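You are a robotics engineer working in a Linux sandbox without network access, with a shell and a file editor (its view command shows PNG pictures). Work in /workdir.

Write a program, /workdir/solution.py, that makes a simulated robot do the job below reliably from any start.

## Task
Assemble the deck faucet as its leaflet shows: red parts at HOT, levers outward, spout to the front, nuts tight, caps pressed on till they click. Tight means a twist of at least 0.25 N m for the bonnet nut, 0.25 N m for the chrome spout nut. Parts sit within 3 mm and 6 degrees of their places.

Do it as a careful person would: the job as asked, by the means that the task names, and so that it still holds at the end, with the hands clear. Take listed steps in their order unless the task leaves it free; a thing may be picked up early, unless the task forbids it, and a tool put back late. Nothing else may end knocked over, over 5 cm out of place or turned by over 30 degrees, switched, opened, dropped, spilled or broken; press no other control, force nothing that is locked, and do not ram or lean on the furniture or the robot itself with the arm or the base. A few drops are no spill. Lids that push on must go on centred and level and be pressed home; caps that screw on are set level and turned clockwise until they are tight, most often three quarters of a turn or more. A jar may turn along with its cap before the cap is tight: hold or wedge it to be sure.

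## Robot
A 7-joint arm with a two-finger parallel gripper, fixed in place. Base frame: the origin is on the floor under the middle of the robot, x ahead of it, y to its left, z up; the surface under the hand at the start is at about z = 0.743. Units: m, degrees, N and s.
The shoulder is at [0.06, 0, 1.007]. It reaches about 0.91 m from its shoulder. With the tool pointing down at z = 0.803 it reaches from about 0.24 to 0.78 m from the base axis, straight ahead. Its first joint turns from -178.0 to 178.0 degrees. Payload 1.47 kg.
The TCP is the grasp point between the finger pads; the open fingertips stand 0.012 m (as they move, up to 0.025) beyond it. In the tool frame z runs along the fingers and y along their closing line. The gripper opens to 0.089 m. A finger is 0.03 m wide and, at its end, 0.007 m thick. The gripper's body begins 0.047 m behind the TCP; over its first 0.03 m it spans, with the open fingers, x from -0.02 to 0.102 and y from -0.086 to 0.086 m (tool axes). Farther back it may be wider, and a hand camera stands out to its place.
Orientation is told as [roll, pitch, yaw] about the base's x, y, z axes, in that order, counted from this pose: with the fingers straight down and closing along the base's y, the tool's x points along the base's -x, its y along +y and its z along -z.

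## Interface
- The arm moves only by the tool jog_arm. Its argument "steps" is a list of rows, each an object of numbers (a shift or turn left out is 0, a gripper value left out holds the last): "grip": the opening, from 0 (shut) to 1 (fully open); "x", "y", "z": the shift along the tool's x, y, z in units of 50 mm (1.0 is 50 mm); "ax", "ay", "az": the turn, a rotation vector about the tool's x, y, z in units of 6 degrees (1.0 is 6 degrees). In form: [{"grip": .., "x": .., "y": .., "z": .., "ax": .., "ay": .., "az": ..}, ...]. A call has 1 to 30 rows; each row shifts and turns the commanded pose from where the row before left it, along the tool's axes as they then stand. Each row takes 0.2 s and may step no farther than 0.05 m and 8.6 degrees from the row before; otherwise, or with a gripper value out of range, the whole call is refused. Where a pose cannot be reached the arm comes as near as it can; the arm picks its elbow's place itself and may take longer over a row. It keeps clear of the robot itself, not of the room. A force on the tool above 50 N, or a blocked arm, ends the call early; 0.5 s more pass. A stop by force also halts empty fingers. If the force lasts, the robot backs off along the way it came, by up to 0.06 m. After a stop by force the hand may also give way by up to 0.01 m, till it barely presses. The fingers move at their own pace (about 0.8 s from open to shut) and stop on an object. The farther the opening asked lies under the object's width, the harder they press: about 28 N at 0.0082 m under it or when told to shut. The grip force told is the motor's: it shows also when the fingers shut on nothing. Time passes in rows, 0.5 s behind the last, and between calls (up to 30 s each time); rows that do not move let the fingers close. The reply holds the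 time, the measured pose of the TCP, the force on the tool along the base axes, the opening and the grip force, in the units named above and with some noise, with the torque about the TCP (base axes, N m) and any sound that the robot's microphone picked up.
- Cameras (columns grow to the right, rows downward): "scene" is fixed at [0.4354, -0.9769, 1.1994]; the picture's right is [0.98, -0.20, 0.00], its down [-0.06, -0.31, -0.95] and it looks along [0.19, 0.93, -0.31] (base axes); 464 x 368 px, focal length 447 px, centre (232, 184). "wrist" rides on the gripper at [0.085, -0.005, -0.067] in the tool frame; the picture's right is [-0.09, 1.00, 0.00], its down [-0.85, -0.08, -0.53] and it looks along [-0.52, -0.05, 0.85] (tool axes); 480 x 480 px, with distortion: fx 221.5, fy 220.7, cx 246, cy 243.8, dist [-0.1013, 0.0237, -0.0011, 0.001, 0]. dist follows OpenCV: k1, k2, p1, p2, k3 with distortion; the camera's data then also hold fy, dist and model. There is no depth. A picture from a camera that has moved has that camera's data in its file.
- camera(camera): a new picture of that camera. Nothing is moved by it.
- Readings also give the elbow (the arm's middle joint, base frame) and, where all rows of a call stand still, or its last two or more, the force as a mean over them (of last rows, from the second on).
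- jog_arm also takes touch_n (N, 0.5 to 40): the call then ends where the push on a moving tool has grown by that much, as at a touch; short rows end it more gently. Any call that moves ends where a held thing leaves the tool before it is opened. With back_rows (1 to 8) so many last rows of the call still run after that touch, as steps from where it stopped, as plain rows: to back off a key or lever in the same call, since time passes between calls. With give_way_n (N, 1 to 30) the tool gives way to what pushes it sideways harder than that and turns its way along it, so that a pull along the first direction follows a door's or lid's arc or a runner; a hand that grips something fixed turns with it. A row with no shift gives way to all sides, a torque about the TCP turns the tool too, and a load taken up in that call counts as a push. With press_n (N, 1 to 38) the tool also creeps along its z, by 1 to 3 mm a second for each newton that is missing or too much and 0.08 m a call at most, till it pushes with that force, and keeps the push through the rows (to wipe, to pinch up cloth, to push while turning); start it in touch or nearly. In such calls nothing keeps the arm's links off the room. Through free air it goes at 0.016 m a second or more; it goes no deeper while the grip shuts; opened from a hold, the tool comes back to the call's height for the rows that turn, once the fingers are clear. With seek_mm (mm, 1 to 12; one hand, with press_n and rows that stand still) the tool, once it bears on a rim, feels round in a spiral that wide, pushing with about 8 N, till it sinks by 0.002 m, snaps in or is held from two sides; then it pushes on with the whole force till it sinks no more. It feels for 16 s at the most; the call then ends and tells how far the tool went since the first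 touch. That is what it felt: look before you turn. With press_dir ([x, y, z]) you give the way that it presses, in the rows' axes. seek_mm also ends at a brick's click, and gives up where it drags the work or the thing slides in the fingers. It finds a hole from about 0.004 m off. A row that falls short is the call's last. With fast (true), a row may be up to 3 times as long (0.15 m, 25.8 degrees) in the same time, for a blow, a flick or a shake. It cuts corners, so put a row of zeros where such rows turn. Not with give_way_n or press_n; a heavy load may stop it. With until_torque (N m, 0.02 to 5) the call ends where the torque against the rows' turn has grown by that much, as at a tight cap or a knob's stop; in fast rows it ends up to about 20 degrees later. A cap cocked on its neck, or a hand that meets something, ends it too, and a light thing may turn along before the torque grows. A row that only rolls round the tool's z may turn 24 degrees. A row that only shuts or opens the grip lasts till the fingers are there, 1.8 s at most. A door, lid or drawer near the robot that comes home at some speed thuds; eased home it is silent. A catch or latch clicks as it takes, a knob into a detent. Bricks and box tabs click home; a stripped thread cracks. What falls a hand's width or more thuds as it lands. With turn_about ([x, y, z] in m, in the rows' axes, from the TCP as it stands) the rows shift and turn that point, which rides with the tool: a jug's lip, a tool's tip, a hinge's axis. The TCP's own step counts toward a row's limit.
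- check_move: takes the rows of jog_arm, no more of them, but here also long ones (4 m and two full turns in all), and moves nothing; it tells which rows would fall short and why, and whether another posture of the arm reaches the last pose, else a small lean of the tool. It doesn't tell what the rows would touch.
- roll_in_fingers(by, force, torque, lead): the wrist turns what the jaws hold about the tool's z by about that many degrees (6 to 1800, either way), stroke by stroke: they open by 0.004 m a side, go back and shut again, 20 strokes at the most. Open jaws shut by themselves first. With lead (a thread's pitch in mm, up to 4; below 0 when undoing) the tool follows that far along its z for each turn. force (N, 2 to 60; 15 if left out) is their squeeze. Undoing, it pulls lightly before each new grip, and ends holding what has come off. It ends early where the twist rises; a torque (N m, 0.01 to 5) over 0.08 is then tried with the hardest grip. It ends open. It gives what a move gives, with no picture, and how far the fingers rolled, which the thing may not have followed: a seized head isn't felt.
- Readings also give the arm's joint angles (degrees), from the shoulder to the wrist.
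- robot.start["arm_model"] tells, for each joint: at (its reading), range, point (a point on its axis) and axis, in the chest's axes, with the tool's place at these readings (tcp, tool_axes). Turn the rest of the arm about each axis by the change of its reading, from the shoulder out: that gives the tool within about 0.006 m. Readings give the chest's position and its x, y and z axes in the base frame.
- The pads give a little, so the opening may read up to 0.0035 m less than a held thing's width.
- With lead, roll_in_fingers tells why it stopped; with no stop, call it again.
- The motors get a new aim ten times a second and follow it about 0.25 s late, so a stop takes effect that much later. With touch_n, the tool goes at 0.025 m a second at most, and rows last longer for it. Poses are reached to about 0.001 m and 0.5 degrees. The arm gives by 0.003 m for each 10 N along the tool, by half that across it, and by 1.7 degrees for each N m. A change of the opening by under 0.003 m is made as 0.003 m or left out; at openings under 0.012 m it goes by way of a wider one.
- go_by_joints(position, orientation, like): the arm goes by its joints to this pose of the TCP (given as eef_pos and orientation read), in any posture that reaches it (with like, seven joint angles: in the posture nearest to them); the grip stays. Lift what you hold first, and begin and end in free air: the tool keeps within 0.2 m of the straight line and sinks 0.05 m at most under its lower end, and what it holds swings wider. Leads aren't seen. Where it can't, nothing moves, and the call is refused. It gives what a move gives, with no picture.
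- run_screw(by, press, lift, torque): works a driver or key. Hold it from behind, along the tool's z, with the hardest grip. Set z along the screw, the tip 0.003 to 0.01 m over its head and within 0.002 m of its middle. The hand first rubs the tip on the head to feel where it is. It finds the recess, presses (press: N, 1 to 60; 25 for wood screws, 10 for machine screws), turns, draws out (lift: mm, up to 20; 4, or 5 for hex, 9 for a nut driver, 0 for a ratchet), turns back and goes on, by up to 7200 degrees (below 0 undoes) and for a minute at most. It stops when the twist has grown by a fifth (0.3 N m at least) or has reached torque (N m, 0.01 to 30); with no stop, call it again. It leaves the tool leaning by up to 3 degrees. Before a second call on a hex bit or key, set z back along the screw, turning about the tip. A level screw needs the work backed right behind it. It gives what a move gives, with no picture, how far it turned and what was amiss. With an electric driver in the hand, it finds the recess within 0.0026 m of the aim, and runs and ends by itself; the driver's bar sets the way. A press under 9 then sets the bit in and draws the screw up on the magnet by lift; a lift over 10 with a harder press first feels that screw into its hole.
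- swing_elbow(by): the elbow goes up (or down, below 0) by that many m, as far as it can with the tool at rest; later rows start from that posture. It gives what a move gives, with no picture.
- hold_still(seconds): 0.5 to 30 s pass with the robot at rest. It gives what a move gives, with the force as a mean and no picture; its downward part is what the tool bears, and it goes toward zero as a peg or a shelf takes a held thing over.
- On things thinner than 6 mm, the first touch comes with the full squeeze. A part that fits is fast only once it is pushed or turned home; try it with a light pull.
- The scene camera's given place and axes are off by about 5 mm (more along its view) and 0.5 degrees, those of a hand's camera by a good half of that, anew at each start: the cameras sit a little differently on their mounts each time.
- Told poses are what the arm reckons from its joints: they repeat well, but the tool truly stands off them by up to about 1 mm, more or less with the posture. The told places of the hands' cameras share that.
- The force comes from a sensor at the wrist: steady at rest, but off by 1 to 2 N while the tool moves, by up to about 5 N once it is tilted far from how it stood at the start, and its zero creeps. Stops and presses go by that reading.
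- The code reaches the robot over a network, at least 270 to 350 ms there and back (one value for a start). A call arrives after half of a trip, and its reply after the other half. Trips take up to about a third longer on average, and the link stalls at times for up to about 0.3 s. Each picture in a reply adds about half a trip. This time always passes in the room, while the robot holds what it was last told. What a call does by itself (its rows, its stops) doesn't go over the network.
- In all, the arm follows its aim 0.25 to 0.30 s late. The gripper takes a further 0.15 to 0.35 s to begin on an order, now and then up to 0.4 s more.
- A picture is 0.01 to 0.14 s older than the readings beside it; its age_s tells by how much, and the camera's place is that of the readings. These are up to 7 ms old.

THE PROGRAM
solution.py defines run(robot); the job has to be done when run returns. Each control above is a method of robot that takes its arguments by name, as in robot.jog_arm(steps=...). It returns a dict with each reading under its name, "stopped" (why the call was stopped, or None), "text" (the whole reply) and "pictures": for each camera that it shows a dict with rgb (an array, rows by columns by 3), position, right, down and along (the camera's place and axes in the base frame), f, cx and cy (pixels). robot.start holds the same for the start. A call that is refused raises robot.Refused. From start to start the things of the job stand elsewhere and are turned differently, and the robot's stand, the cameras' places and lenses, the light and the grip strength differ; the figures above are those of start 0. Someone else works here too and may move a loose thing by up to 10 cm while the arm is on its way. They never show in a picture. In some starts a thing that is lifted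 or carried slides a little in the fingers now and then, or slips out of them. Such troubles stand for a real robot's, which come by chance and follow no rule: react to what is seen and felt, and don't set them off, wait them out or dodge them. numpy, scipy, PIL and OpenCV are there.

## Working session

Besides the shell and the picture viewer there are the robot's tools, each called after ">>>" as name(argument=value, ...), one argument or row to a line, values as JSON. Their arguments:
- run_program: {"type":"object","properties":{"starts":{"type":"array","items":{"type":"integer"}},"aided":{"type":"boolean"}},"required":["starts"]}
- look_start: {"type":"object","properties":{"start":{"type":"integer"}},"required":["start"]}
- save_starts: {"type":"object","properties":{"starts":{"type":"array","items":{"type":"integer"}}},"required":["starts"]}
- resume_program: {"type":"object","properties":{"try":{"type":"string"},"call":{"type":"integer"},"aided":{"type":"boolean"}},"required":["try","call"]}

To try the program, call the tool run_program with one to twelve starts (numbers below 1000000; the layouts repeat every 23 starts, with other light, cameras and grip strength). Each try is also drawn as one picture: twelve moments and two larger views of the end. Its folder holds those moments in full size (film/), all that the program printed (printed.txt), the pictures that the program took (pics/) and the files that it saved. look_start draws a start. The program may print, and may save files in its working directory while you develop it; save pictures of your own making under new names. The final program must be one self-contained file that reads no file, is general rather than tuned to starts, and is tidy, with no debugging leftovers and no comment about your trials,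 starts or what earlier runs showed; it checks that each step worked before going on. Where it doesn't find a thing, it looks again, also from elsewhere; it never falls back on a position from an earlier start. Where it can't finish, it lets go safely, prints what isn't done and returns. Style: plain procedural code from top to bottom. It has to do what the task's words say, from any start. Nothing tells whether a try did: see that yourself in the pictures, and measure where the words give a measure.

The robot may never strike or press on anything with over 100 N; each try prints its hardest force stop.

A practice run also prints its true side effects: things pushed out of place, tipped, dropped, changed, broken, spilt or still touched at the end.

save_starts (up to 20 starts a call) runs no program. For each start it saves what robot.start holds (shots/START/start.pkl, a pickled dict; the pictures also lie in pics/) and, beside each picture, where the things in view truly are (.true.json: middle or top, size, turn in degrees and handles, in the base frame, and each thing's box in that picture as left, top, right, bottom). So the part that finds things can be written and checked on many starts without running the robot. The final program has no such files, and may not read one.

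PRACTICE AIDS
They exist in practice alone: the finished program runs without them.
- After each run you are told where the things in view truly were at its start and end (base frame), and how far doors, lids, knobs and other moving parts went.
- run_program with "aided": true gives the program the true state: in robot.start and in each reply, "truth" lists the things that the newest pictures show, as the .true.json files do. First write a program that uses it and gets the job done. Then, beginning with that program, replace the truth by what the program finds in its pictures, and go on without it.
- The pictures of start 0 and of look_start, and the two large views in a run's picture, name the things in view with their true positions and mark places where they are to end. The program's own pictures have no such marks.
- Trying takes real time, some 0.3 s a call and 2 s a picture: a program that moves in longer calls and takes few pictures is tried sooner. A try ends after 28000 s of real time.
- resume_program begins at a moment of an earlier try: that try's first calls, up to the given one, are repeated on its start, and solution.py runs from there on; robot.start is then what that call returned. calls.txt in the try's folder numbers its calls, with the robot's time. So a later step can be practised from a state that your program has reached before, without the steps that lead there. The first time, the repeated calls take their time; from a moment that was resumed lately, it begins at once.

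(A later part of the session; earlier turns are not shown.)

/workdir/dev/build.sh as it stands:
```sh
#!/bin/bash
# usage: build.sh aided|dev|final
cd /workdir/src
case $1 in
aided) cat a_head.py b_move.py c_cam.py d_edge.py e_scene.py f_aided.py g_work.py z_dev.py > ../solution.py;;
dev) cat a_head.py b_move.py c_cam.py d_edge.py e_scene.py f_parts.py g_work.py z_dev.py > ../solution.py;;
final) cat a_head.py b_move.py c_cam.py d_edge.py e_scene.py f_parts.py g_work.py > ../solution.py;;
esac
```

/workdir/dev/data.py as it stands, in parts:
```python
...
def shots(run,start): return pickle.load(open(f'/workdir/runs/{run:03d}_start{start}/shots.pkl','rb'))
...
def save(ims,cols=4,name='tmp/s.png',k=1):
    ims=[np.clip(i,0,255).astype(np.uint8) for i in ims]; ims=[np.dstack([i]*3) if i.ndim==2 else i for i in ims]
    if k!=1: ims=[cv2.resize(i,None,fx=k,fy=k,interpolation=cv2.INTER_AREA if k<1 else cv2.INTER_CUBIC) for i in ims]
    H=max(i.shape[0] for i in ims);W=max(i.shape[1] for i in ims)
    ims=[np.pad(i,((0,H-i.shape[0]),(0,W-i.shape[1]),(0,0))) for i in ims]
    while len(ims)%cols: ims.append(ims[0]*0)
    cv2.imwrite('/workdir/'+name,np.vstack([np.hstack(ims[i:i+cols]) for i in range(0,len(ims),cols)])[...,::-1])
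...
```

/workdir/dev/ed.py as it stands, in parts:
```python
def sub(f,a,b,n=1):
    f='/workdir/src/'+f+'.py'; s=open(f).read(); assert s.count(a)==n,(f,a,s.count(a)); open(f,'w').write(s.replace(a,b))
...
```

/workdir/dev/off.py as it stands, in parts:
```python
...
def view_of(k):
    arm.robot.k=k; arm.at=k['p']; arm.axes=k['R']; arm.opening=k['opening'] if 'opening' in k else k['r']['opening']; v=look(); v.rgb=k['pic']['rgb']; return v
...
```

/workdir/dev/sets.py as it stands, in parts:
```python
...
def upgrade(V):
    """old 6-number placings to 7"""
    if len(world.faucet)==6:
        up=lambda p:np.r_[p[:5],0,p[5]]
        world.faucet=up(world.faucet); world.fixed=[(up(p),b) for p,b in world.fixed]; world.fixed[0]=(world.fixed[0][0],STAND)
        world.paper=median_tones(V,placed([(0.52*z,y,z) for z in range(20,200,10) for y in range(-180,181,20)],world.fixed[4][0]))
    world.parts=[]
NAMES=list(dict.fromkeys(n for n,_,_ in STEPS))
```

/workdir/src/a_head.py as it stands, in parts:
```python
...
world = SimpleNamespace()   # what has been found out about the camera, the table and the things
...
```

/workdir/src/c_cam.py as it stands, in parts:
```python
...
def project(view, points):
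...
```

```bash
cd /workdir && cat src/e_scene.py src/f_parts.py src/f_aided.py
```

```text
# ---------------------------------------------------------------- the faucet and the leaflet

def top_view(views, points):
    """The tones at the points, mostly from the views that look straight down on them."""
    total, weights = 0, 1e-9
    for view in views:
        pixels, ray = project(view, points), view.place - points
        weight = (sample(view.free, pixels) > 0.99) * (ray[..., 2] / np.linalg.norm(ray, axis=-1)) ** 6
        total, weights = total + sample(view.tones, pixels) * weight[..., None], weights + weight[..., None]
    return np.float32(total / weights)


def spot_faucet(views):
    """Look for a red and a blue label on a grey plate between two brass sockets."""
    points = grid(polar(0, 0.25, world.table + DECK_HEIGHT + 0.018), 0.8, 0.003)
    tones = blur(top_view(views, points), 1)
    label = np.array([(x, y, 0) for x in (-7, 0, 7) for y in (41, 47, 57, 63)])
    socket = 11 * heading(np.arange(0, 360, 30.0)) + [0, SITES["HOT"], 0]
    plate = np.array([(x, y, 0) for x in (-19, 19) for y in (25, 40, 55, 70)]
                     + [(x, y, 0) for x in (-6, 6) for y in (27, 77)])
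    placings = np.array([(0, 0, 0, yaw, 0, 0, size)
                         for yaw in range(-180, 180, 3) for size in np.arange(0.85, 1.2, 0.05)])
    patterns = np.array([placed([label, -label, socket, -socket, plate, -plate], placing) for placing in placings])
    to_blue = patterns[:, 1].mean(1)
    best, found = 0.07, None
    for cell in peaks(blur(-tones[..., 2], 2), 0.04, 3)[:200]:
        seen = sample(tones, ((patterns - to_blue[:, None, None])[..., :2] / 0.003 + cell)[..., ::-1])
        means = seen.mean(2)
        signs = np.c_[means[:, 0, 1], -means[:, 1, 2], means[:, 2, 2], means[:, 3, 2]]
        scores = (signs.min(1) + signs.mean(1)) / 2 - np.linalg.norm(seen[:, 4:, :, 1:], axis=-1).mean((1, 2))
        k = scores.argmax()
        if scores[k] > best:
            best, found = scores[k], np.r_[(points[cell] - to_blue[k])[:2], world.table + DECK_HEIGHT, placings[k, 3:]]
    return found


def fit_faucet(views, placing):
    freedoms = np.diag([0.005, 0.005, 0.003, 3, 0, 0, 0.05])
    labels = [rectangle(10, 17, LABEL_TOP, y) for y in (-51.7, 51.7)]
    rims = [circle(radius, SOCKET_TOP, SITES[site]) for radius in (10.65, 15) for site in ("HOT", "COLD")]
    placing, _ = fit_outline(views, [np.concatenate(labels)] * len(views), placing, freedoms, (4, 3, 2, 1))
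    outline = np.concatenate(labels + rims + [circle(7.6, POST_TOP)])
    return fit_outline(views, [outline] * len(views), placing, freedoms, (1.5, 1, 1))


def find_leaflet(views):
    """It stands behind the faucet: grey inside its rim, with wood outside."""
    pairs = [((4, y, 7), (-14, y, 0)) for y in np.linspace(-190, 190, 9)]
    pairs += [((0.53 * z, side * 207, z), (0.53 * z, side * 227, z)) for side in (-1, 1) for z in range(10, 160, 20)]
    placings = np.array([np.r_[(world.faucet[:3] + [x, y, 0] @ frame(world.faucet[3]))[:2], world.table,
                               world.faucet[3] + turn, 0, 0, size]
                         for x in np.arange(0.09, 0.22, 0.01) for y in np.arange(-0.3, 0.3, 0.01)
                         for turn in (-5, -2.5, 0, 2.5, 5) for size in (0.9, 0.96, 1.02, 1.08)])
    points = np.array([placed(pairs, placing) for placing in placings]).reshape(len(placings), -1, 3)
    scores = 0
    for view in views:
        pixels = project(view, points)
        woody = np.clip(sample(view.tones, pixels)[..., 2] - world.wood[2], -0.16, -0.04)
        free = sample(view.free, pixels) > 0.99
        scores = scores + ((woody[:, 1::2] - woody[:, ::2]) * (free[:, 1::2] & free[:, ::2])).sum(1)
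    rim = polygon([(0, -217, 0), (0, 217, 0), (143, 217, 274), (143, -217, 274)])
    freedoms = np.diag([0.01, 0.01, 0, 3, 0, 0, 0.04])
    return fit_outline(views, [rim] * len(views), placings[scores.argmax()], freedoms, (5, 4, 3, 2, 1))[0]


def survey():
    """Look over the table from high up till the faucet is found and all round it has been seen."""
    high = world.table + 0.36
    straighten(make_pose(polar(45, 0.45, high), 45))
    views, faucet = {}, None
    for angles in ((45, 22.5, 0, -22.5, -45), (-67.5, -34, -11, 11, 34, 67.5), (90, -90)):
        views.update({angle: look_from(make_pose(polar(angle, 0.58, high), angle, 12)) for angle in angles})
        faucet = spot_faucet(list(views.values()))
        if faucet is not None:
            break
    else:
        raise Failed("the faucet was not found")
    middle = azimuth(faucet)
    for angle in np.arange(135, -136, -22.5):
        if abs(angle - middle) < 52 and angle not in views:
            views[angle] = look_from(make_pose(polar(angle, 0.58, high), angle, 12))
    views = list(views.values())
    for aside, yaw, lean in ((-15, -90, 25), (-15, -120, 0), (0, 0, -5), (15, 120, 0), (15, 90, 25)):
        views.append(look_from(make_pose(polar(middle + aside, 0.48, high), middle + aside + yaw, lean)))
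    calibrate(views, polar(middle, 0.55, 0))
    faucet = spot_faucet(views)
    world.faucet, quality = (None, 0) if faucet is None else fit_faucet(views, faucet)
    if quality < 0.3:
        raise Failed("the faucet was not seen clearly")
    leaflet = find_leaflet(views)
    world.paper = median_tones(views, placed([(0.52 * z, y, z) for z in range(20, 200, 10)
                                              for y in range(-180, 181, 20)], leaflet))
    world.fixed = [(np.r_[world.faucet[:6], 1], STAND),
                   (world.faucet, (0, 0, -101, 101, 28, 0, 17)), (world.faucet, (0, 0, 0, 0, 11, 0, POST_TOP)),
                   (leaflet + [0, 0, 0, 0, -27.5, 0, 0], (0, 8, -222, 222, 0, 0, 320)),
                   (leaflet, (100, 205, -222, 222, 0, 0, 180))]
    world.fixed += [(world.faucet, (0, 0, y, y, 15, 0, SOCKET_TOP)) for y in (SITES["HOT"], SITES["COLD"])]
    return views


def camera_pose_over(point, yaw, lean=0.0):
    """The pose that puts the camera at this point."""
    return make_pose(point - tool_axes([0, 0, 0, yaw, lean]) @ arm.camera, yaw, lean)


def measure_faucet():
    views = [look_from(camera_pose_over(placed((0, y, POST_TOP + 130), world.faucet), azimuth(world.faucet)))
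             for y in (SITES["HOT"], 0, SITES["COLD"])]
    world.faucet, quality = fit_faucet(views, world.faucet)
    if quality < 0.3:
        raise Failed("the faucet was not seen clearly from near")
    return views


# ---------------------------------------------------------------- how the parts look

def matter(part, points):
    """For points in the part's own frame: which are well inside it, and which are in it or its hollows."""
    section = np.zeros((260, 130), np.uint8)
    cv2.fillPoly(section, [np.int32(np.round(np.add(part.section, (0, 5)) * 4))], 1)
    section = cv2.erode(section, np.ones((5, 5)))
    x, y, z = np.moveaxis(points, -1, 0)
    cells = np.int32(z * 4 + 20.5).clip(0, 259), np.int32(np.hypot(x, y) * 4 + 0.5).clip(0, 129)
    solid, hull = section[cells] > 0, np.maximum.accumulate(section[:, ::-1], axis=1)[:, ::-1][cells] > 0
    for x0, x1, half0, half1, z0, z1, rise, filled in part.bars:
        share, skin = (x - x0) / (x1 - x0), 0.5 if filled else -0.5
        depth = np.min([x - x0, x1 - x, half0 + share * (half1 - half0) - np.abs(y),
                        z - share * rise - z0, z1 + share * rise - z], axis=0)
        solid[depth > skin] = filled
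    return solid, hull


def creases(part):
    edges = [circle(radius, z) for radius, z in part.section if radius]
    for x0, x1, half0, half1, z0, z1, rise, _ in part.bars:
        corners = np.array([(x0, -half0, 0), (x1, -half1, rise), (x1, half1, rise), (x0, half0, 0)])
        edges += [polygon(corners + z * UP) for z in (z0, z1)]
        edges += [line(corner + z0 * UP, corner + z1 * UP) for corner in corners]
    return np.concatenate(edges)


def outline_of(part, placing, view):
    """The creases and flanks of a part that it does not hide itself."""
    camera, edges = unplaced(eye(view), placing), [creases(part)]
    for (r0, z0), (r1, z1) in zip(part.section, part.section[1:]):
        if z1 - z0 > abs(r1 - r0) and r0 < np.hypot(*camera[:2]):
            spread = np.degrees(np.arccos(r0 / np.hypot(*camera[:2])))
            edges += [line(r0 * side + z0 * UP, r1 * side + z1 * UP)
                      for side in heading(bearing(camera) + np.array([-spread, spread]))]
    edges = np.concatenate(edges)
    rays = (camera - edges[:, :1]) / np.linalg.norm(camera)
    return edges[~matter(part, edges[:, :1] + rays * np.arange(1, 55, 0.7)[:, None])[0].any(1)]


def resting(part, tilt, roll):
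    """The placing of a part that lies so at the table's origin. The spout lies on a stand."""
    placing = np.array([0, 0, 0, 0, tilt, roll, world.faucet[6]])
    return raised(placing, world.table - placed(creases(part)[:, 0], placing)[:, 2].min() + 0.012 * (part.kind == "spout"))


def render(part, placing, points, camera):
    """How the part stands out from the table where the camera looks through the points."""
    heights = np.arange(placed(creases(part)[:, 0], placing)[:, 2].max() + 4 * MM, world.table, -MM)
    rays = (points - camera)[..., None, :]
    steps = unplaced(camera + rays * ((heights - camera[2]) / rays[..., 2])[..., None], placing)
    solid, hull = matter(part, steps)
    hits = np.take_along_axis(steps, solid.argmax(-1)[..., None, None], axis=2)[:, :, 0]
    colour = TONES.get(part.name.split()[0])
    tones = np.full(hits.shape, TONES.get(part.material, colour))
    if part.kind == "cartridge":
        tones[(hits[..., 2] > COLLAR[0]) & (hits[..., 2] < COLLAR[1])] = colour
    shown = solid.any(-1)
    if part.material == "chrome":   # its walls mirror the table
        shown &= ~matter(part, hits + 2.5 * frame(*placing[3:6])[:, 2])[0]
    tones = (tones + (world.paper - world.wood) * [0, 1, 1]) * shown[..., None]
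    tones[..., 0] -= 0.6 * (hull & (solid.cumsum(-1) == 0)).sum(-1) / part.radius
    return tones * TONE_WEIGHTS


def against_table(view):
    """The view with the table's tones taken off, and without what the faucet and the leaflet hide."""
    free = view.free.copy()
    fitted = [(part.placing, block) for part in world.parts if part.fitted for block in blocks_of(part)]
    for placing, (x0, x1, y0, y1, rounding, z0, z1) in world.fixed + fitted:
        spans = np.linspace((x0 - rounding, y0 - rounding, z0), (x1 + rounding, y1 + rounding, z1), 9)
        corners = placed(np.stack(np.meshgrid(*spans.T), -1).reshape(-1, 3), placing)
        corners = corners[(corners - view.place) @ view.axes[:, 2] > 0.01]
        if len(corners):
            mask_out(view, free, corners)
    woody = np.exp(-(np.linalg.norm(view.tones[..., 1:] - world.wood[1:], axis=-1) / 0.07) ** 2) * free + 1e-9
    wood = blur(view.tones * woody[..., None], 25) / blur(woody, 25)[..., None]
    return SimpleNamespace(**{**vars(view), "free": free, "tones": np.float32((view.tones - wood) * TONE_WEIGHTS)})


def sightings(views, centre, half, step, names, cameras):
    """Compare the table round a centre with each part, lying in each way. Gives likeness and part, best first."""
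    found, top_views = [], {}
    for name in names:
        part = new_part(name)
        for tilt, roll in [(0, 0)] + TOPPLED.get(part.kind, []):
            placing = resting(part, tilt, roll)
            corners = placed(creases(part)[:, 0], placing)
            level = 0.007 * round(min(corners[:, 2].max() - world.table, 0.036 if part.kind == "spout" else 0.026) / 0.007)
            points = grid(np.r_[centre[:2], world.table + level], half, step)
            if level not in top_views:
                top_views[level] = top_view(views, points)
            reach = apart(corners, placing).max()
            patch = grid(points[0, 0] * UP, reach + 0.012, step)
            pattern = blur(np.mean([render(part, placing, patch, camera + points[0, 0] * UP) for camera in cameras], 0), 0.8)
            turns = 1 if roll % 180 == 0 and reach < 0.04 else int(6 * reach / (2.5 * step))
            likeness, yaws = compare(top_views[level], pattern, np.arange(turns) * 360 / turns)
            found += [(likeness[cell], new_part(name, np.r_[points[cell][:2], placing[2], yaws[cell], placing[4:]]))
                      for cell in peaks(likeness, 0.4, 7)[:12]]
    return sorted(found, key=lambda sighting: -sighting[0])


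def compare(picture, pattern, yaws):
    """For each cell: how like the pattern the picture is there (1 at best), and at which yaw."""
    support = np.float32(cv2.dilate(np.uint8(np.linalg.norm(pattern, axis=-1) > 0.04),
                                    cv2.getStructuringElement(cv2.MORPH_ELLIPSE, (7, 7))))
    power = (picture ** 2).sum(-1)
    best, best_yaws = np.zeros_like(power), np.zeros_like(power)
    for yaw in yaws:
        turn = cv2.getRotationMatrix2D((len(pattern) // 2,) * 2, yaw, 1)
        turned, area = (cv2.warpAffine(image, turn, support.shape) for image in (pattern, support))
        shared = sum(cv2.filter2D(picture[..., k], -1, turned[..., k]) for k in range(3))
        likeness = 2 * shared / (cv2.filter2D(power, -1, area) + (turned ** 2).sum())
        best_yaws[likeness > best] = yaw
        best = np.maximum(best, likeness)
    return best, best_yaws


def truth_parts():
    out=[]
    for cam in ('wrist','scene'):
        for t in arm.robot.camera(camera=cam,quiet=True)['truth']:
            if t['name'] in KN and not any(apart(tplacing(t),p)<0.003 for n,p in out): out.append((KN[t['name']],tplacing(t)))
    return out
def find_parts(views):
    world.parts=[]
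    for t in H.alltruth:
        if t['name'] in KN and not any(apart(tplacing(t),p.placing)<0.003 for p in world.parts): world.parts.append(new_part(KN[t['name']],tplacing(t)))
    pts=grid(np.r_[world.faucet[:2],world.table],0.8,0.004); t=top_view(views,pts)
    bare=np.linalg.norm(t[...,1:]-world.wood[1:],axis=-1)<0.13
    for p in world.parts: bare|=distances(pts,[(p.placing,b) for b in blocks_of(p)])<0.02
    world.bare=cv2.distanceTransform(cv2.medianBlur(np.uint8(bare),3),cv2.DIST_L2,5)*0.004; world.bare_corner=pts[0,0]
def bare_around(spots): return sample(world.bare,((np.array(spots)-world.bare_corner)[:,1::-1]/0.004))
def nearest_loose(name,seat):
    L=[p for p in world.parts if p.name==name and not p.fitted]
    if not L:
        L=[new_part(name,tplacing(t)) for t in H.alltruth if KN.get(t['name'])==name][-1:]; world.parts+=L
    return min(L,key=lambda p:apart(p.placing,seat))
def true_now(part):
    T=[tplacing(t) for t in H.truth if KN.get(t['name'])==part.name and t['foot_top_z'][0]<world.table+0.03]
    T=[p for p in T if apart(p,part.placing)<0.005] or [p for n,p in truth_parts() if n==part.name and p[2]<world.table+0.03 and not any(o is not part and apart(o.placing,p)<0.005 for o in world.parts)]
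    if not T: raise Failed('not in truth')
    return min(T,key=lambda p:apart(p,part.placing))
def locate(part):
    v=look_down_on(part); part.placing=true_now(part); return v
def confirm(part,above):
    look(); p=true_now(part); ok=apart(p,part.placing)<0.002; part.placing=p; return ok
def see_hold(): look()
def check_hold(): look()
def check_fitted(part): look()
```

```bash
cd /workdir && cat src/g_work.py src/z_dev.py
```

```text
# ---------------------------------------------------------------- taking and setting down

def opening_for(part):
    return sized(part.width) + (0.02 if part.kind in ("spout", "cartridge") else 0.012)


def grasp_pose(part, yaw, lean, aside):
    """Upright, the pads stand aside from the part's middle as told; leaning, their lower corners take it."""
    point = placed((SPOUT_GRIP * (part.kind == "spout"), 0, part.grip_height), part.placing)
    corner = np.array([-0.015 * np.sign(lean), 0, fingertip(sized(part.width))])
    aside -= np.sign(lean) * np.interp(abs(lean), (0, 20, 45), (0.015, 0.005, 0))
    return make_pose(point + aside * heading(yaw) - tool_axes([0, 0, 0, yaw, lean]) @ corner, yaw, lean)


def grasp_yaws(part, lean):
    """The yaws at which the jaws fit the part, each with what it costs."""
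    own = part.placing[3]
    if part.kind == "cartridge":
        return [(own + turn, 0) for turn in (0, 90, 180, 270)]
    if part.kind == "spout":
        return [(own + turn, 0) for turn in (0, 180)
                if abs(wrap(world.faucet[3] + 180 + turn - azimuth(world.faucet))) < 150]
    if part.kind == "lever":
        return [(own + turn + skew, abs(skew) / 20) for turn in (0, 180) for skew in (0, -10, 10, -20, 20)]
    return [(world.faucet[3] + turn, 0) for turn in range(0, 360, 15 if lean else 10)]


def plan_grasp(part, styles, solids, least_room):
    """The cheapest grasp that is in reach and clear all the way down, as yaw, lean and aside; or None."""
    best, found = np.inf, None
    for lean, aside in styles:
        for yaw, cost in grasp_yaws(part, lean):
            pose = grasp_pose(part, yaw, lean, aside)
            spare = min(spare_reach(pose), spare_reach(raised(pose, 0.04)))
            twist = abs(pose[3] - azimuth(pose))
            cost += twist / 90 + abs(lean) / 15 + abs(aside) / 0.008 + max(0, 0.018 - spare) / 0.004
            if twist > 160 or spare < (0.005 if lean else 0.01) or cost > best:
                continue
            way_down = [within_reach(raised(pose, z), 0.004) for z in (0, 0.015, 0.03, 0.06, 0.09, 0.12, 0.16)]
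            room = clearances(way_down, opening_for(part), solids).min()
            cost += max(0, 0.012 - room) / 0.003 + max(0, 0.004 - room) / 0.0005
            if room > least_room and cost < best:
                best, found = cost, (yaw, lean, aside)
    return found


def any_grasp(part):
    solids = solids_but(part)
    grasp = plan_grasp(part, PLAIN_GRASP, solids, 0.004) or plan_grasp(part, PLAIN_GRASP + ODD_GRASPS, solids, -0.002)
    if grasp is None:
        raise Failed(f"the hand cannot get at the {part.name}")
    return grasp


def look_down_on(part):
    """A view from straight above, and from as low as there is room."""
    yaw, lean, _ = any_grasp(part)
    for height in np.arange(0.14, 0.42, 0.02):
        pose = camera_pose_over(placed((0, 0, part.height / 2), part.placing) + height * UP, yaw, min(lean, 30))
        pose = within_reach(pose)
        if pose[2] > world.table + 0.07 and clearances([pose], opening_for(part), solids_but())[0] > 0.012:
            break
    return look_from(pose, opening_for(part))


def off_the_stand(part):
    """The shift that takes a part out from under the rim of the faucet's stand."""
    place = frame(world.faucet[3]) @ (part.placing[:3] - world.faucet[:3])
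    corner = np.array([STAND[1], STAND[3], np.inf]) * MM
    away = (place - place.clip(-corner, corner)) @ frame(world.faucet[3])
    return away * max(0, (sized(part.radius) + 0.008) / (np.linalg.norm(away) + 1e-6) - 1)


def take(part):
    """Grip and lift the part. Tells whether the grasp is a plain one."""
    for _ in range(4):
        above = locate(part)
        grasp = any_grasp(part)
        rise = sized(max(block[6] for block in blocks_of(part)) - part.grip_height) + 0.012
        travel(raised(grasp_pose(part, *grasp), rise), opening_for(part))
        if confirm(part, above):
            break
    else:
        raise Failed(f"the {part.name} was not seen clearly")
    pose = grasp_pose(part, *grasp)
    move(raised(pose, rise - 0.008))
    if feel_towards(pose, 3 * MM) and arm.at[2] > pose[2] + 2.5 * MM:
        raise Failed(f"the fingers met something over the {part.name}")
    set_grip(0)
    if not -3.5 * MM < arm.opening - sized(part.width) < 2.5 * MM:
        set_grip(opening_for(part))
        raise Failed(f"the fingers did not close on the {part.name}")
    arm.held = part
    offset = frame(pose[3]) @ (part.placing[:3] - arm.at) * [1, 0, 1]
    arm.hold = np.r_[offset, wrap(part.placing[3] - pose[3]), part.placing[4:]]
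    if part.kind in ("cartridge", "spout"):
        arm.hold[3] = 90 * round(arm.hold[3] / 90)
    arm.hold_seen = see_hold()
    move(raised(pose, rise) + np.r_[off_the_stand(part), 0, 0])
    return grasp[1:] in PLAIN_GRASP


def let_go(rise):
    part, arm.held = arm.held, None
    part.placing = held_placing(np.r_[arm.at, arm.pose[3:]])
    set_grip(opening_for(part))
    move(raised(arm.pose, rise))


def set_aside(solids):
    """Put the held part on a free patch of the table where it can be taken upright."""
    part, lean = arm.held, arm.pose[4]
    spots = [polar(azimuth(arm.pose) + turn, distance, world.table)
             for turn in range(-60, 61, 4) for distance in np.arange(0.4, 0.67, 0.02)]
    room = np.minimum(distances(np.array(spots) + 0.01 * UP, [(placing, (*block[:5], -300, block[6]))
                                                              for placing, block in solids]), bare_around(spots))
    costs = apart(np.array(spots), arm.pose) + 6 * (0.1 - room).clip(0)
    for k in np.argsort(costs):
        pose = holding_pose(spots[k], arm.pose[3] + azimuth(spots[k]) - azimuth(arm.pose), lean)
        way_down = [raised(pose, z) for z in (0, 0.04, 0.08, 0.12)]
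        if room[k] > 0.045 and clearances(way_down, opening_for(part), solids, True).min() > 0.012:
            break
    else:
        raise Failed(f"there is no free place for the {part.name}")
    travel(raised(pose, 0.012))
    feel_towards(raised(pose, -0.006), 1.5 * MM)
    let_go(sized(part.height) + 0.01)
    part.placing[2] = world.table


def bring_within_reach():
    """While the faucet is still bare, fetch the parts that an upright hand could not take later."""
    finished = []
    for name, site, foot in STEPS:
        part = new_part(name, seat_of(name, site, foot))
        finished += [(part.placing, block) for block in blocks_of(part)]
    for part in sorted(world.parts, key=lambda part: apart(part.placing, arm.shoulder)):
        for _ in range(2):
            if part.kind == "spout" or plan_grasp(part, PLAIN_GRASP, solids_but(part) + finished, 0.006):
                break
            try:
                take(part)
                set_aside(solids_but(part) + finished)
            except Failed as trouble:
                recover(trouble)
            untwist()


def untwist():
    joints = arm.reply["joint angles"]
    if max(abs(joints[2]), abs(joints[4])) > 35:
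        rest = make_pose(polar(azimuth(arm.pose), 0.5, world.table + 0.36), azimuth(arm.pose))
        travel(rest)
        straighten(rest)


def recover(trouble):
    print(f"Trying again: {trouble}.")
    if arm.held and arm.opening < sized(arm.held.width) - 5 * MM:
        arm.held.placing[:3] = np.r_[arm.at[:2], world.table]
        arm.held = None
    clear = max(arm.pose[2], world.faucet[2] + sized(POST_TOP) + 0.07)
    jog([row for pose in leg(arm.pose, raised(arm.pose, clear - arm.pose[2])) for row in rows_to(pose, 0.01)])
    if arm.held:
        set_aside(solids_but(arm.held))


# ---------------------------------------------------------------- fitting the parts

def seat_of(name, site, foot):
    turn = {"lever": np.sign(SITES[site]) * 90, "spout": 180}.get(name, 0)
    return np.r_[placed((0, SITES[site], foot), world.faucet), world.faucet[3] + turn, 0, world.faucet[5]]


def solids_beside(seat):
    return [(placing, block) for placing, block in solids_but(arm.held)
            if block[1] or apart(placed((0, block[2], 0), placing), seat) > 0.01]


def fitting_yaws(part, seat):
    """The tool's yaws to try. A cartridge's lugs are hidden, in line with one pair of its stem's flats."""
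    if part.kind in ("lever", "spout"):
        return [seat[3] - arm.hold[3]]
    if part.kind == "cartridge":
        turn = wrap(seat[3] - arm.pose[3], 90)
        yaws = [arm.pose[3] + turn, arm.pose[3] + turn - np.copysign(90, turn)]
        return [yaw + 180 * (abs(wrap(yaw - azimuth(seat))) > 160) for yaw in yaws]
    return [azimuth(seat) + wrap(seat[3] - azimuth(seat), 180)]


def lower_onto(pose, beyond):
    """Lower the held part, feeling round where it catches. Gives how far it stays short."""
    feel_towards(raised(pose, -beyond))
    for _ in range(3):
        short = arm.at[2] - pose[2]
        if short < 2.5 * MM or (arm.held.kind == "cartridge" and short < sized(8)):
            break
        jog([STILL] * 3, press_n=7, seek_mm=3)
        if arm.at[2] - pose[2] > short - 1.5 * MM:
            break
    return arm.at[2] - pose[2]


def set_on(part, site, seat):
    top = {"seat": SOCKET_TOP, "cartridge": SOCKET_TOP}.get(part.kind, POST_TOP if site == "the post" else 73.6)
    top = world.faucet[2] + sized(top)
    # The fingers cannot follow a seat into its socket or a ring to the post's foot: these slide the last bit.
    depth = {"seat": sized(part.grip_height) - MM, "ring": 0.058}.get(part.kind, np.inf)
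    foot = np.r_[seat[:2], max(seat[2], top - depth)]
    for yaw in fitting_yaws(part, seat):
        travel(holding_pose(np.r_[seat[:2], top + 0.012], yaw))
        check_hold()
        move(holding_pose(np.r_[seat[:2], top + 0.003], yaw))
        if lower_onto(holding_pose(foot, yaw), 0 if foot[2] > seat[2] else 3 * MM) < 2.5 * MM:
            return
        jog(rows_to(raised(arm.pose, top + 0.008 - held_placing(arm.pose)[2]), 0.008))
    raise Failed(f"the {part.name} did not go home at {site}")


def turn_nut(angle, pitch, row_angle, torque):
    """Turn clockwise, following the thread, up to a torque. Gives how far it went and if it was stopped."""
    count = int(np.ceil(abs(angle) / row_angle))
    first = arm.pose[3]
    rows_to(raised(arm.pose, -pitch * angle / 360) - [0, 0, 0, angle, 0])
    stopped = jog([{"az": float(angle / count / 6)}] * count + [STILL], until_torque=torque)
    return first - arm.pose[3], stopped


def screw_down(part, seat):
    pitch, length = (sized(value) for value in THREADS[part.kind])
    opening = sized(part.width) + 0.008
    top = np.r_[seat[:2], arm.at[2]]
    yaws = azimuth(seat) + np.arange(-160, 161, 10)
    clear = clearances([np.r_[top - length * UP, yaw, 0] for yaw in yaws], opening, solids_beside(seat)) > 0.006
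    span = max(np.split(yaws, np.flatnonzero(~clear)), key=len)[1:]
    if len(span) < 6:
        raise Failed(f"there is no room to turn the {part.name}")
    turned = 0
    while turned < 2 * 360 * length / pitch:
        angle, stopped = turn_nut(arm.pose[3] - span[0], 0, 20, 0.15)
        turned += angle
        if stopped:
            angle, stopped = turn_nut(min(40, arm.pose[3] - span[0] + 8), 0, 3, TIGHT)
            turned += angle
            if stopped:
                break
        arm.held = None
        set_grip(opening)
        turn_nut(arm.pose[3] - span[-1], 0, 23, 1.0)
        move(np.r_[top - min(pitch * turned / 360, length) * UP, span[-1], 0])
        set_grip(0)
        arm.held = part
    else:
        raise Failed(f"the {part.name} does not get tight")
    print(part.name, 'turned', turned)


def press_home(part):
    """Press on the part's top with shut fingers till it clicks."""
    top = placed((0, 0, part.height), part.placing) + fingertip(0) * UP
    pose = make_pose(top, arm.pose[3])
    # Under load the arm gives outward; pressing a little inward keeps the push upright.
    way = -UP - 0.28 * heading(azimuth(pose))
    set_grip(0)
    for _ in range(3):
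        move(raised(pose, 0.004))
        feel_towards(raised(pose, -0.005), MM)
        options = {"press_dir": (way @ arm.aim_axes / np.linalg.norm(way)).tolist()}
        for force in (15, 27, 38):
            if "snap" not in arm.reply["text"]:
                jog([STILL] * 10, press_n=force, **options)
        clicked = "snap" in arm.reply["text"]
        jog([STILL] * 8, press_n=1, **options)
        trust_reading()
        move(raised(pose, 0.015))
        if clicked:
            return
    raise Failed(f"the {part.name} did not click")


def fit(name, site, foot):
    seat = seat_of(name, site, foot)
    for _ in range(5):
        try:
            part = nearest_loose(name, seat)
            if not take(part):
                set_aside(solids_but(part))
                untwist()
                continue
            set_on(part, site, seat)
            break
        except Failed as trouble:
            recover(trouble)
    else:
        raise Failed(f"the {name} could not be fitted at {site}")
    if part.kind in THREADS:
        screw_down(part, seat)
    let_go(sized(part.height - part.grip_height) + 0.012)
    part.placing, part.fitted = seat, True
    if part.kind in ("button", "cap"):
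        press_home(part)
    check_fitted(part)


def run(robot):
    arm.robot, arm.held = robot, None
    note(robot.start)
    arm.aim, arm.aim_axes = arm.at, arm.axes
    arm.shoulder = np.add(robot.start["chest position"], robot.start["arm_model"]["point"][0])
    arm.camera = (robot.start["pictures"]["wrist"]["position"] - arm.at) @ arm.axes
    world.mount, world.table, world.fixed, world.parts = np.zeros(6), 0.743, [], []
    done = 0
    try:
        find_parts(survey() + measure_faucet())
        bring_within_reach()
        for step in STEPS:
            fit(*step)
            done += 1
    except (Failed, robot.Refused) as trouble:
        print(f"Stopped: {trouble}. Not done:", ", ".join(f"{name} at {site}" for name, site, _ in STEPS[done:]))
    travel(make_pose(polar(azimuth(arm.pose), 0.5, world.table + 0.36), azimuth(arm.pose)))


import pickle,sys,time,traceback
np.set_printoptions(precision=4,suppress=True,linewidth=200)
KN={'rubber valve seat':'seat','red valve cartridge':'red cartridge','blue valve cartridge':'blue cartridge','bonnet nut':'bonnet nut','chrome valve cover':'cover','faucet lever':'lever','red index button':'red button','blue index button':'blue button','white bearing ring':'ring','swing spout':'spout','chrome spout nut':'spout nut','black dome cap':'cap'}
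def tplacing(t):
    k=KN[t['name']]; c=np.r_[t['centre'][:2],t['centre'][2]-t['size'][2]/2]; y=t['yaw']
    if abs(c[2]-world.table)<0.0025: c[2]=world.table
    if k=='lever': c=c-sized(26.2)*heading(y)
    if k=='spout': y=y-90; c=c-sized(65.3)*heading(y)
    return np.r_[c,y,0,0,world.faucet[6]]
class H:
    shots=[]; calls=[]; alltruth=[]; truth=[]; n=0; part=None
    def __init__(s,r): s.r=r; s.start=r.start; s.Refused=r.Refused; H.log=open('log.txt','w')
    def __getattr__(s,name):
        def call(quiet=False,**kw):
            st=[]; f=sys._getframe(1); part=None
            while f and f.f_code.co_name not in ('run','_run'):
                st.append(f.f_code.co_name); part=f.f_locals.get('part',part) if f.f_code.co_name[0]!='<' else part; f=f.f_back
            st='/'.join(n for n in st[::-1] if n not in ('jog','look') and n[0]!='<')
            r=getattr(s.r,name)(**kw); H.n+=1; H.truth=r.get('truth') or []
            pn=part and (part.name,part.placing.copy())
            if name=='camera':
                H.alltruth+=H.truth
                if not quiet:
                    H.shots.append(dict(n=H.n,tag=st,pic=r['pictures'][kw['camera']],p=arm.at,R=arm.axes,opening=arm.opening,pose=arm.pose.copy(),truth=H.truth,part=pn,hold=arm.hold.copy() if arm.held else None))
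                    print(H.n,st,'picture',len(H.shots)-1,file=H.log,flush=True)
                return r
            ex=[l for l in r['text'].split('\n') if l.split(':')[0] not in ('clock','eef_pos','orientation','contact_force','torque','opening','grip_force','joint angles','elbow','chest position','chest axes',"joints allow a turn about the tool's z of",'mean force','stops so far')]
            ex=' | '.join(e.split('; the commanded')[0].replace('the force on the tool changed by as much as was asked','touch') for e in ex)
            T=[t for t in H.truth if part and KN.get(t['name'])==part.name]; t=T and min(T,key=lambda t:np.linalg.norm(np.subtract(t['centre'],r['eef_pos'])))
            H.calls.append(dict(n=H.n,tag=st,name=name,kw={k:v for k,v in kw.items() if k!='steps'},r={k:v for k,v in r.items() if k not in('pictures','text')},ex=ex,part=pn,goal=getattr(arm,'pose',None)))
            print(H.n,r['clock'],st,pn and pn[0],r['eef_pos'],r['orientation'],'F',r['contact_force'],'Tz',r['torque'][2],'o',r['opening'],ex,('TRUE %s %s tilt %s'%(t['centre'],t['yaw'],t['tilt'])) if t else '',file=H.log,flush=True)
            return r
        return call
_run=run
def run(robot):
    try: _run(H(robot))
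    finally: pickle.dump(dict(shots=H.shots,calls=H.calls,world={k:v for k,v in vars(world).items()},arm=dict(shoulder=arm.shoulder,camera=arm.camera)),open('shots.pkl','wb'))
```

```bash
cd /workdir && for f in dev/off.py dev/sets.py dev/lg.py dev/trouble.py dev/data.py dev/ed.py tmp/c.py; do echo "### $f"; cat $f; done; ls; ls runs 2>/dev/null | tail; du -sh runs 2>/dev/null; df -h . | tail -1
```

```text
### dev/off.py
import sys; sys.path.insert(0,'/workdir/dev')
from data import *
exec(open('/workdir/solution.py').read())
class Fake:
    def camera(s,camera): return dict(pictures=dict(wrist=s.k['pic']))
arm.robot=Fake(); arm.shoulder=np.array([0.06,0,1.007]); arm.held=None
def view_of(k):
    arm.robot.k=k; arm.at=k['p']; arm.axes=k['R']; arm.opening=k['opening'] if 'opening' in k else k['r']['opening']; v=look(); v.rgb=k['pic']['rgb']; return v
straighten=lambda p:0
### dev/sets.py
def survey_sets(runs=(16,19,20)):
    """yields (label, shots of the survey, true parts) with world set up"""
    W=pickle.load(open('/workdir/tmp/w16.pkl','rb'))
    for run in runs:
        for s in starts(run):
            D=shots(run,s)
            if run==16: vars(world).update(W[s]); S=D[3:13]; T=tparts(D)
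            else:
                vars(world).update(D['world']); S=[k for k in D['shots'] if k['tag'].split('/')[0] in('survey','measure_faucet')]; T=tparts(S)
            if not any(t['kind']=='cap' for t in T) and run!=16:
                T+=[tpart(t) for k in D['shots'] for t in k['truth'] if 'dome' in t['name']][:1]
            yield '%d/%d'%(run,s),S,T
def upgrade(V):
    """old 6-number placings to 7"""
    if len(world.faucet)==6:
        up=lambda p:np.r_[p[:5],0,p[5]]
        world.faucet=up(world.faucet); world.fixed=[(up(p),b) for p,b in world.fixed]; world.fixed[0]=(world.fixed[0][0],STAND)
        world.paper=median_tones(V,placed([(0.52*z,y,z) for z in range(20,200,10) for y in range(-180,181,20)],world.fixed[4][0]))
    world.parts=[]
NAMES=list(dict.fromkeys(n for n,_,_ in STEPS))
### dev/lg.py
"""usage: lg.py run start from to [regex]: compact log in the faucet's frame (mm)"""
import sys,re; sys.path.insert(0,'/workdir/dev')
from data import *
run,start,a,b=map(int,sys.argv[1:5]); D=shots(run,start); F=D['world']['faucet']; R=np.array([uu(F[3]),uu(F[3]+90),[0,0,1]])
L={int(l.split()[0]):l for l in open(f'/workdir/runs/{run:03d}_start{start}/log.txt') if l[0].isdigit()}
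f=lambda v,n=1:','.join('%.*f'%(n,x) for x in v)
print('faucet',F)
C={c['n']:c for c in D['calls']}
for n in range(a,b+1):
    if n not in L or (len(sys.argv)>5 and not re.search(sys.argv[5],L[n])): continue
    if n not in C: print(n,'/'.join(L[n].strip().split(' ',1)[1].split('/')[-2:])); continue
    c=C[n]; r=c['r']; m=re.search(r'TRUE (\[.*\]) (\S+) tilt (\S+)',L[n])
    t=' T %s y%.0f t%s'%(f(R@(eval(m[1])-F[:3])*1000),float(m[2])-F[3],m[3]) if m else ''
    print(n,'/'.join(c['tag'].split('/')[-2:]),f(R@(r['eef_pos']-F[:3])*1000),'y%.0f'%((r['orientation'][2]-F[3])%360-180),'F',f(R@r['contact_force'],0),'Tz%.2f'%r['torque'][2],'o%.1f'%(r['opening']*1000),c['ex'][:70]+t)
### dev/trouble.py
import sys,re; sys.path.insert(0,'/workdir/dev')
from data import *
from scipy.spatial.transform import Rotation
for run in map(int,sys.argv[1:]):
  for s in starts(run):
    D=shots(run,s); out=[]; last=None; lifts=0; known=[]
    for c in D['calls']:
        r=c['r']; T=[t for t in r.get('truth') or [] if t['name'] in KN]; p=np.array(r['eef_pos']); R=Rotation.from_euler('xyz',r['orientation'],degrees=True).as_matrix()@np.diag([-1.,1,-1])
        if 'left the tool' in c['ex']: out.append('%d(L%d) DROP %s %s'%(c['n'],lifts,c['part'] and c['part'][0],c['tag'].split('/',1)[-1]))
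        if not T: continue
        t=min(T,key=lambda t:np.linalg.norm(t['centre']-p)); held=r['grip_force']>5 and r['opening']>.004
        if held:
            rel=(t['centre']-p)@R
            if last is None and 'take' in c['tag']: lifts+=1
            if last is not None and last[2]==t['name'] and re.search('travel|move',c['tag']) and (np.linalg.norm(rel-last[0])>.0019 or abs(t['tilt']-last[1])>2.5): out.append('%d(L%d) slide %s %s %s t%d'%(c['n'],lifts,KN[t['name']],c['tag'].split('/')[-1],((rel-last[0])*1000).round(),t['tilt']-last[1]))
            last=rel,t['tilt'],t['name']
        else: last=None
        if c['part'] and c['tag'].endswith('take/travel'):
            t=min([t for t in T if KN[t['name']]==c['part'][0]] or [None],key=lambda t:t and np.linalg.norm(tpart(t)['at']-c['part'][1][:3]))
            d=t and np.linalg.norm((tpart(t)['at']-c['part'][1][:3])[:2])
            if t is None or d>.006: out.append('%d(L%d) MOVED %s %s'%(c['n'],lifts,c['part'][0],d))
    print(run,s,'lifts',lifts,'; '.join(out))
### dev/data.py
import glob,pickle,numpy as np,cv2,sys,time
np.set_printoptions(precision=4,suppress=True,linewidth=220)
def shots(run,start): return pickle.load(open(f'/workdir/runs/{run:03d}_start{start}/shots.pkl','rb'))
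def starts(run): return sorted(int(p.split('start')[-1]) for p in glob.glob(f'/workdir/runs/{run:03d}_start*'))
def save(ims,cols=4,name='tmp/s.png',k=1):
    ims=[np.clip(i,0,255).astype(np.uint8) for i in ims]; ims=[np.dstack([i]*3) if i.ndim==2 else i for i in ims]
    if k!=1: ims=[cv2.resize(i,None,fx=k,fy=k,interpolation=cv2.INTER_AREA if k<1 else cv2.INTER_CUBIC) for i in ims]
    H=max(i.shape[0] for i in ims);W=max(i.shape[1] for i in ims)
    ims=[np.pad(i,((0,H-i.shape[0]),(0,W-i.shape[1]),(0,0))) for i in ims]
    while len(ims)%cols: ims.append(ims[0]*0)
    cv2.imwrite('/workdir/'+name,np.vstack([np.hstack(ims[i:i+cols]) for i in range(0,len(ims),cols)])[...,::-1])
def label(im,t,at=(3,14),c=(0,255,0),k=0.5):
    im=np.ascontiguousarray(np.clip(im,0,255).astype(np.uint8)); cv2.putText(im,str(t),at,0,k,c,1,cv2.LINE_AA); return im
KN={'rubber valve seat':'seat','red valve cartridge':'red cartridge','blue valve cartridge':'blue cartridge','bonnet nut':'bonnet nut','chrome valve cover':'cover','faucet lever':'lever','red index button':'red button','blue index button':'blue button','white bearing ring':'ring','swing spout':'spout','chrome spout nut':'spout nut','black dome cap':'cap'}
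def uu(a): return np.array([np.cos(np.radians(a)),np.sin(np.radians(a)),0])
def tpart(t):
    k=KN[t['name']]; c=np.r_[t['centre'][:2],t['foot_top_z'][0]]; y=t['yaw']
    if k=='lever': c=c-(t['size'][0]-t['size'][1])/2*uu(y)
    if k=='spout': y=y-90; c=c-(t['size'][1]-t['size'][0])/2*uu(y)
    return dict(kind=k,at=c,yaw=y,tilt=t['tilt'],size=t['size'])
def tparts(S):
    T={}
    for k in S:
        for t in k['truth'] or []:
            if t['name'] in KN: T[(t['name'],tuple(np.round(t['centre'],2)))]=tpart(t)
    return sorted(T.values(),key=lambda t:list(KN.values()).index(t['kind']))
### dev/ed.py
def sub(f,a,b,n=1):
    f='/workdir/src/'+f+'.py'; s=open(f).read(); assert s.count(a)==n,(f,a,s.count(a)); open(f,'w').write(s.replace(a,b))
def func(f,name,new):
    """replace a whole top-level function"""
    import re
    f='/workdir/src/'+f+'.py'; s=open(f).read(); m=re.search(r'^def '+name+r'\(.*?(?=\n\n\n|\n\Z)',s,re.S|re.M); assert m,name
    s=s[:m.start()]+new.strip('\n')+s[m.end():] if new.strip() else s[:m.start()-3]+s[m.end():]
    open(f,'w').write(s)
### tmp/c.py
exec(open('dev/off.py').read()); exec(open('dev/sets.py').read())
cams=[0.42*UP]+[0.42*UP+0.17*heading(a) for a in range(0,360,90)]
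for lab,S,T in survey_sets((20,)):
    if lab!='20/15': continue
    V=[view_of(k) for k in S]; upgrade(V); t=time.time(); A=[against_table(v) for v in V]; print(time.time()-t)
    P=[]; c0=compare
    def compare(a,b,c): P.append(b); return c0(a,b,c)
    F=sightings(A,world.faucet,0.6,0.0025,NAMES,cams); print(time.time()-t)
    inv=np.linalg.inv(np.float32([[1/3,1/3,1/3],[1,-1,0],[.5,.5,-1]]).T); rgb=lambda t:np.exp((t/TONE_WEIGHTS+world.wood)@inv)-12
    im=rgb(top_view(A,grid(np.r_[world.faucet[:2],world.table+.014],.6,.0025)))
    sheet=np.zeros((481,300,3)); x=y=h=0
    for p in P:
        if x+len(p)>300: x=0; y+=h; h=0
        sheet[y:y+len(p),x:x+len(p)]=rgb(p); x+=len(p); h=max(h,len(p))
    save([np.hstack([im,sheet])],1,k=2)
    for sc,p in F[:45]:
        t=min(T,key=lambda t:apart(t['at'],p.placing)); d=apart(t['at'],p.placing)
        print('%.2f %s r%d>%s %.0f'%(sc,p.name,p.placing[5],'OK' if t['kind']==p.name else t['kind'] if d<.05 else '-',d*1000),end='; ')
dev
pics
runs
shots
solution.py
src
start0
tmp
019_start5
019_start6
020_start14
020_start15
020_start16
020_start17
020_start18
020_start19
020_start20
020_start21
1.5G	runs
/dev/vda        252G  2.9G   79G   4% /
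```

```bash
cd /workdir && python3 - <<'E'
exec(open('dev/ed.py').read())
sub('g_work',"world.faucet[3] + turn, 0, world.faucet[5]]","world.faucet[3] + turn, world.faucet[4:]]")
E
dev/build.sh dev; rm -f tmp/s.png; cat > tmp/a.py <<'E'
exec(open('dev/off.py').read()); exec(open('dev/sets.py').read())
ims=[]
for run,s in ((19,2),(19,13),(20,15),(20,17),(20,19)):
    D=shots(run,s); vars(world).update(D['world']); S=[k for k in D['shots'] if k['tag'].split('/')[0] in('survey','measure_faucet')]
    upgrade([view_of(k) for k in S]); seen={}
    for k in D['shots']:
        if 'look_down_on' in k['tag'] and k['part'][0] not in seen:
            v=view_of(k); c=project(v,k['part'][1][:3]).astype(int); seen[k['part'][0]]=np.pad(v.rgb,((80,80),(80,80),(0,0)))[c[1]+20:c[1]+140,c[0]+20:c[0]+140]
    print(run,s,len(seen),len(D['shots']),sorted({k['tag'] for k in D['shots']}))
    ims+=[seen.get(n,np.zeros((120,120,3))) for n in NAMES]
save(ims,12,k=1.3)
E
python3 tmp/a.py
```

```text
19 2 11 122 ['bring_within_reach/take/confirm', 'bring_within_reach/take/locate/look_down_on/look_from', 'bring_within_reach/take/see_hold', 'fit/check_fitted', 'fit/set_on/check_hold', 'fit/take/confirm', 'fit/take/locate/look_down_on/look_from', 'fit/take/see_hold', 'measure_faucet/look_from', 'survey/look_from']
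19 13 6 54 ['bring_within_reach/take/confirm', 'bring_within_reach/take/locate/look_down_on/look_from', 'bring_within_reach/take/see_hold', 'fit/check_fitted', 'fit/set_on/check_hold', 'fit/take/confirm', 'fit/take/locate/look_down_on/look_from', 'fit/take/see_hold', 'measure_faucet/look_from', 'survey/look_from']
20 15 12 44 ['bring_within_reach/look_from', 'bring_within_reach/take/confirm', 'bring_within_reach/take/locate/look_down_on/look_from', 'bring_within_reach/take/see_hold', 'measure_faucet/look_from', 'survey/look_from']
20 17 12 32 ['bring_within_reach/take/confirm', 'bring_within_reach/take/locate/look_down_on/look_from', 'bring_within_reach/take/see_hold', 'measure_faucet/look_from', 'survey/look_from']
20 19 10 95 ['bring_within_reach/look_from', 'bring_within_reach/take/confirm', 'bring_within_reach/take/locate/look_down_on/look_from', 'bring_within_reach/take/see_hold', 'measure_faucet/look_from', 'survey/look_from']
```

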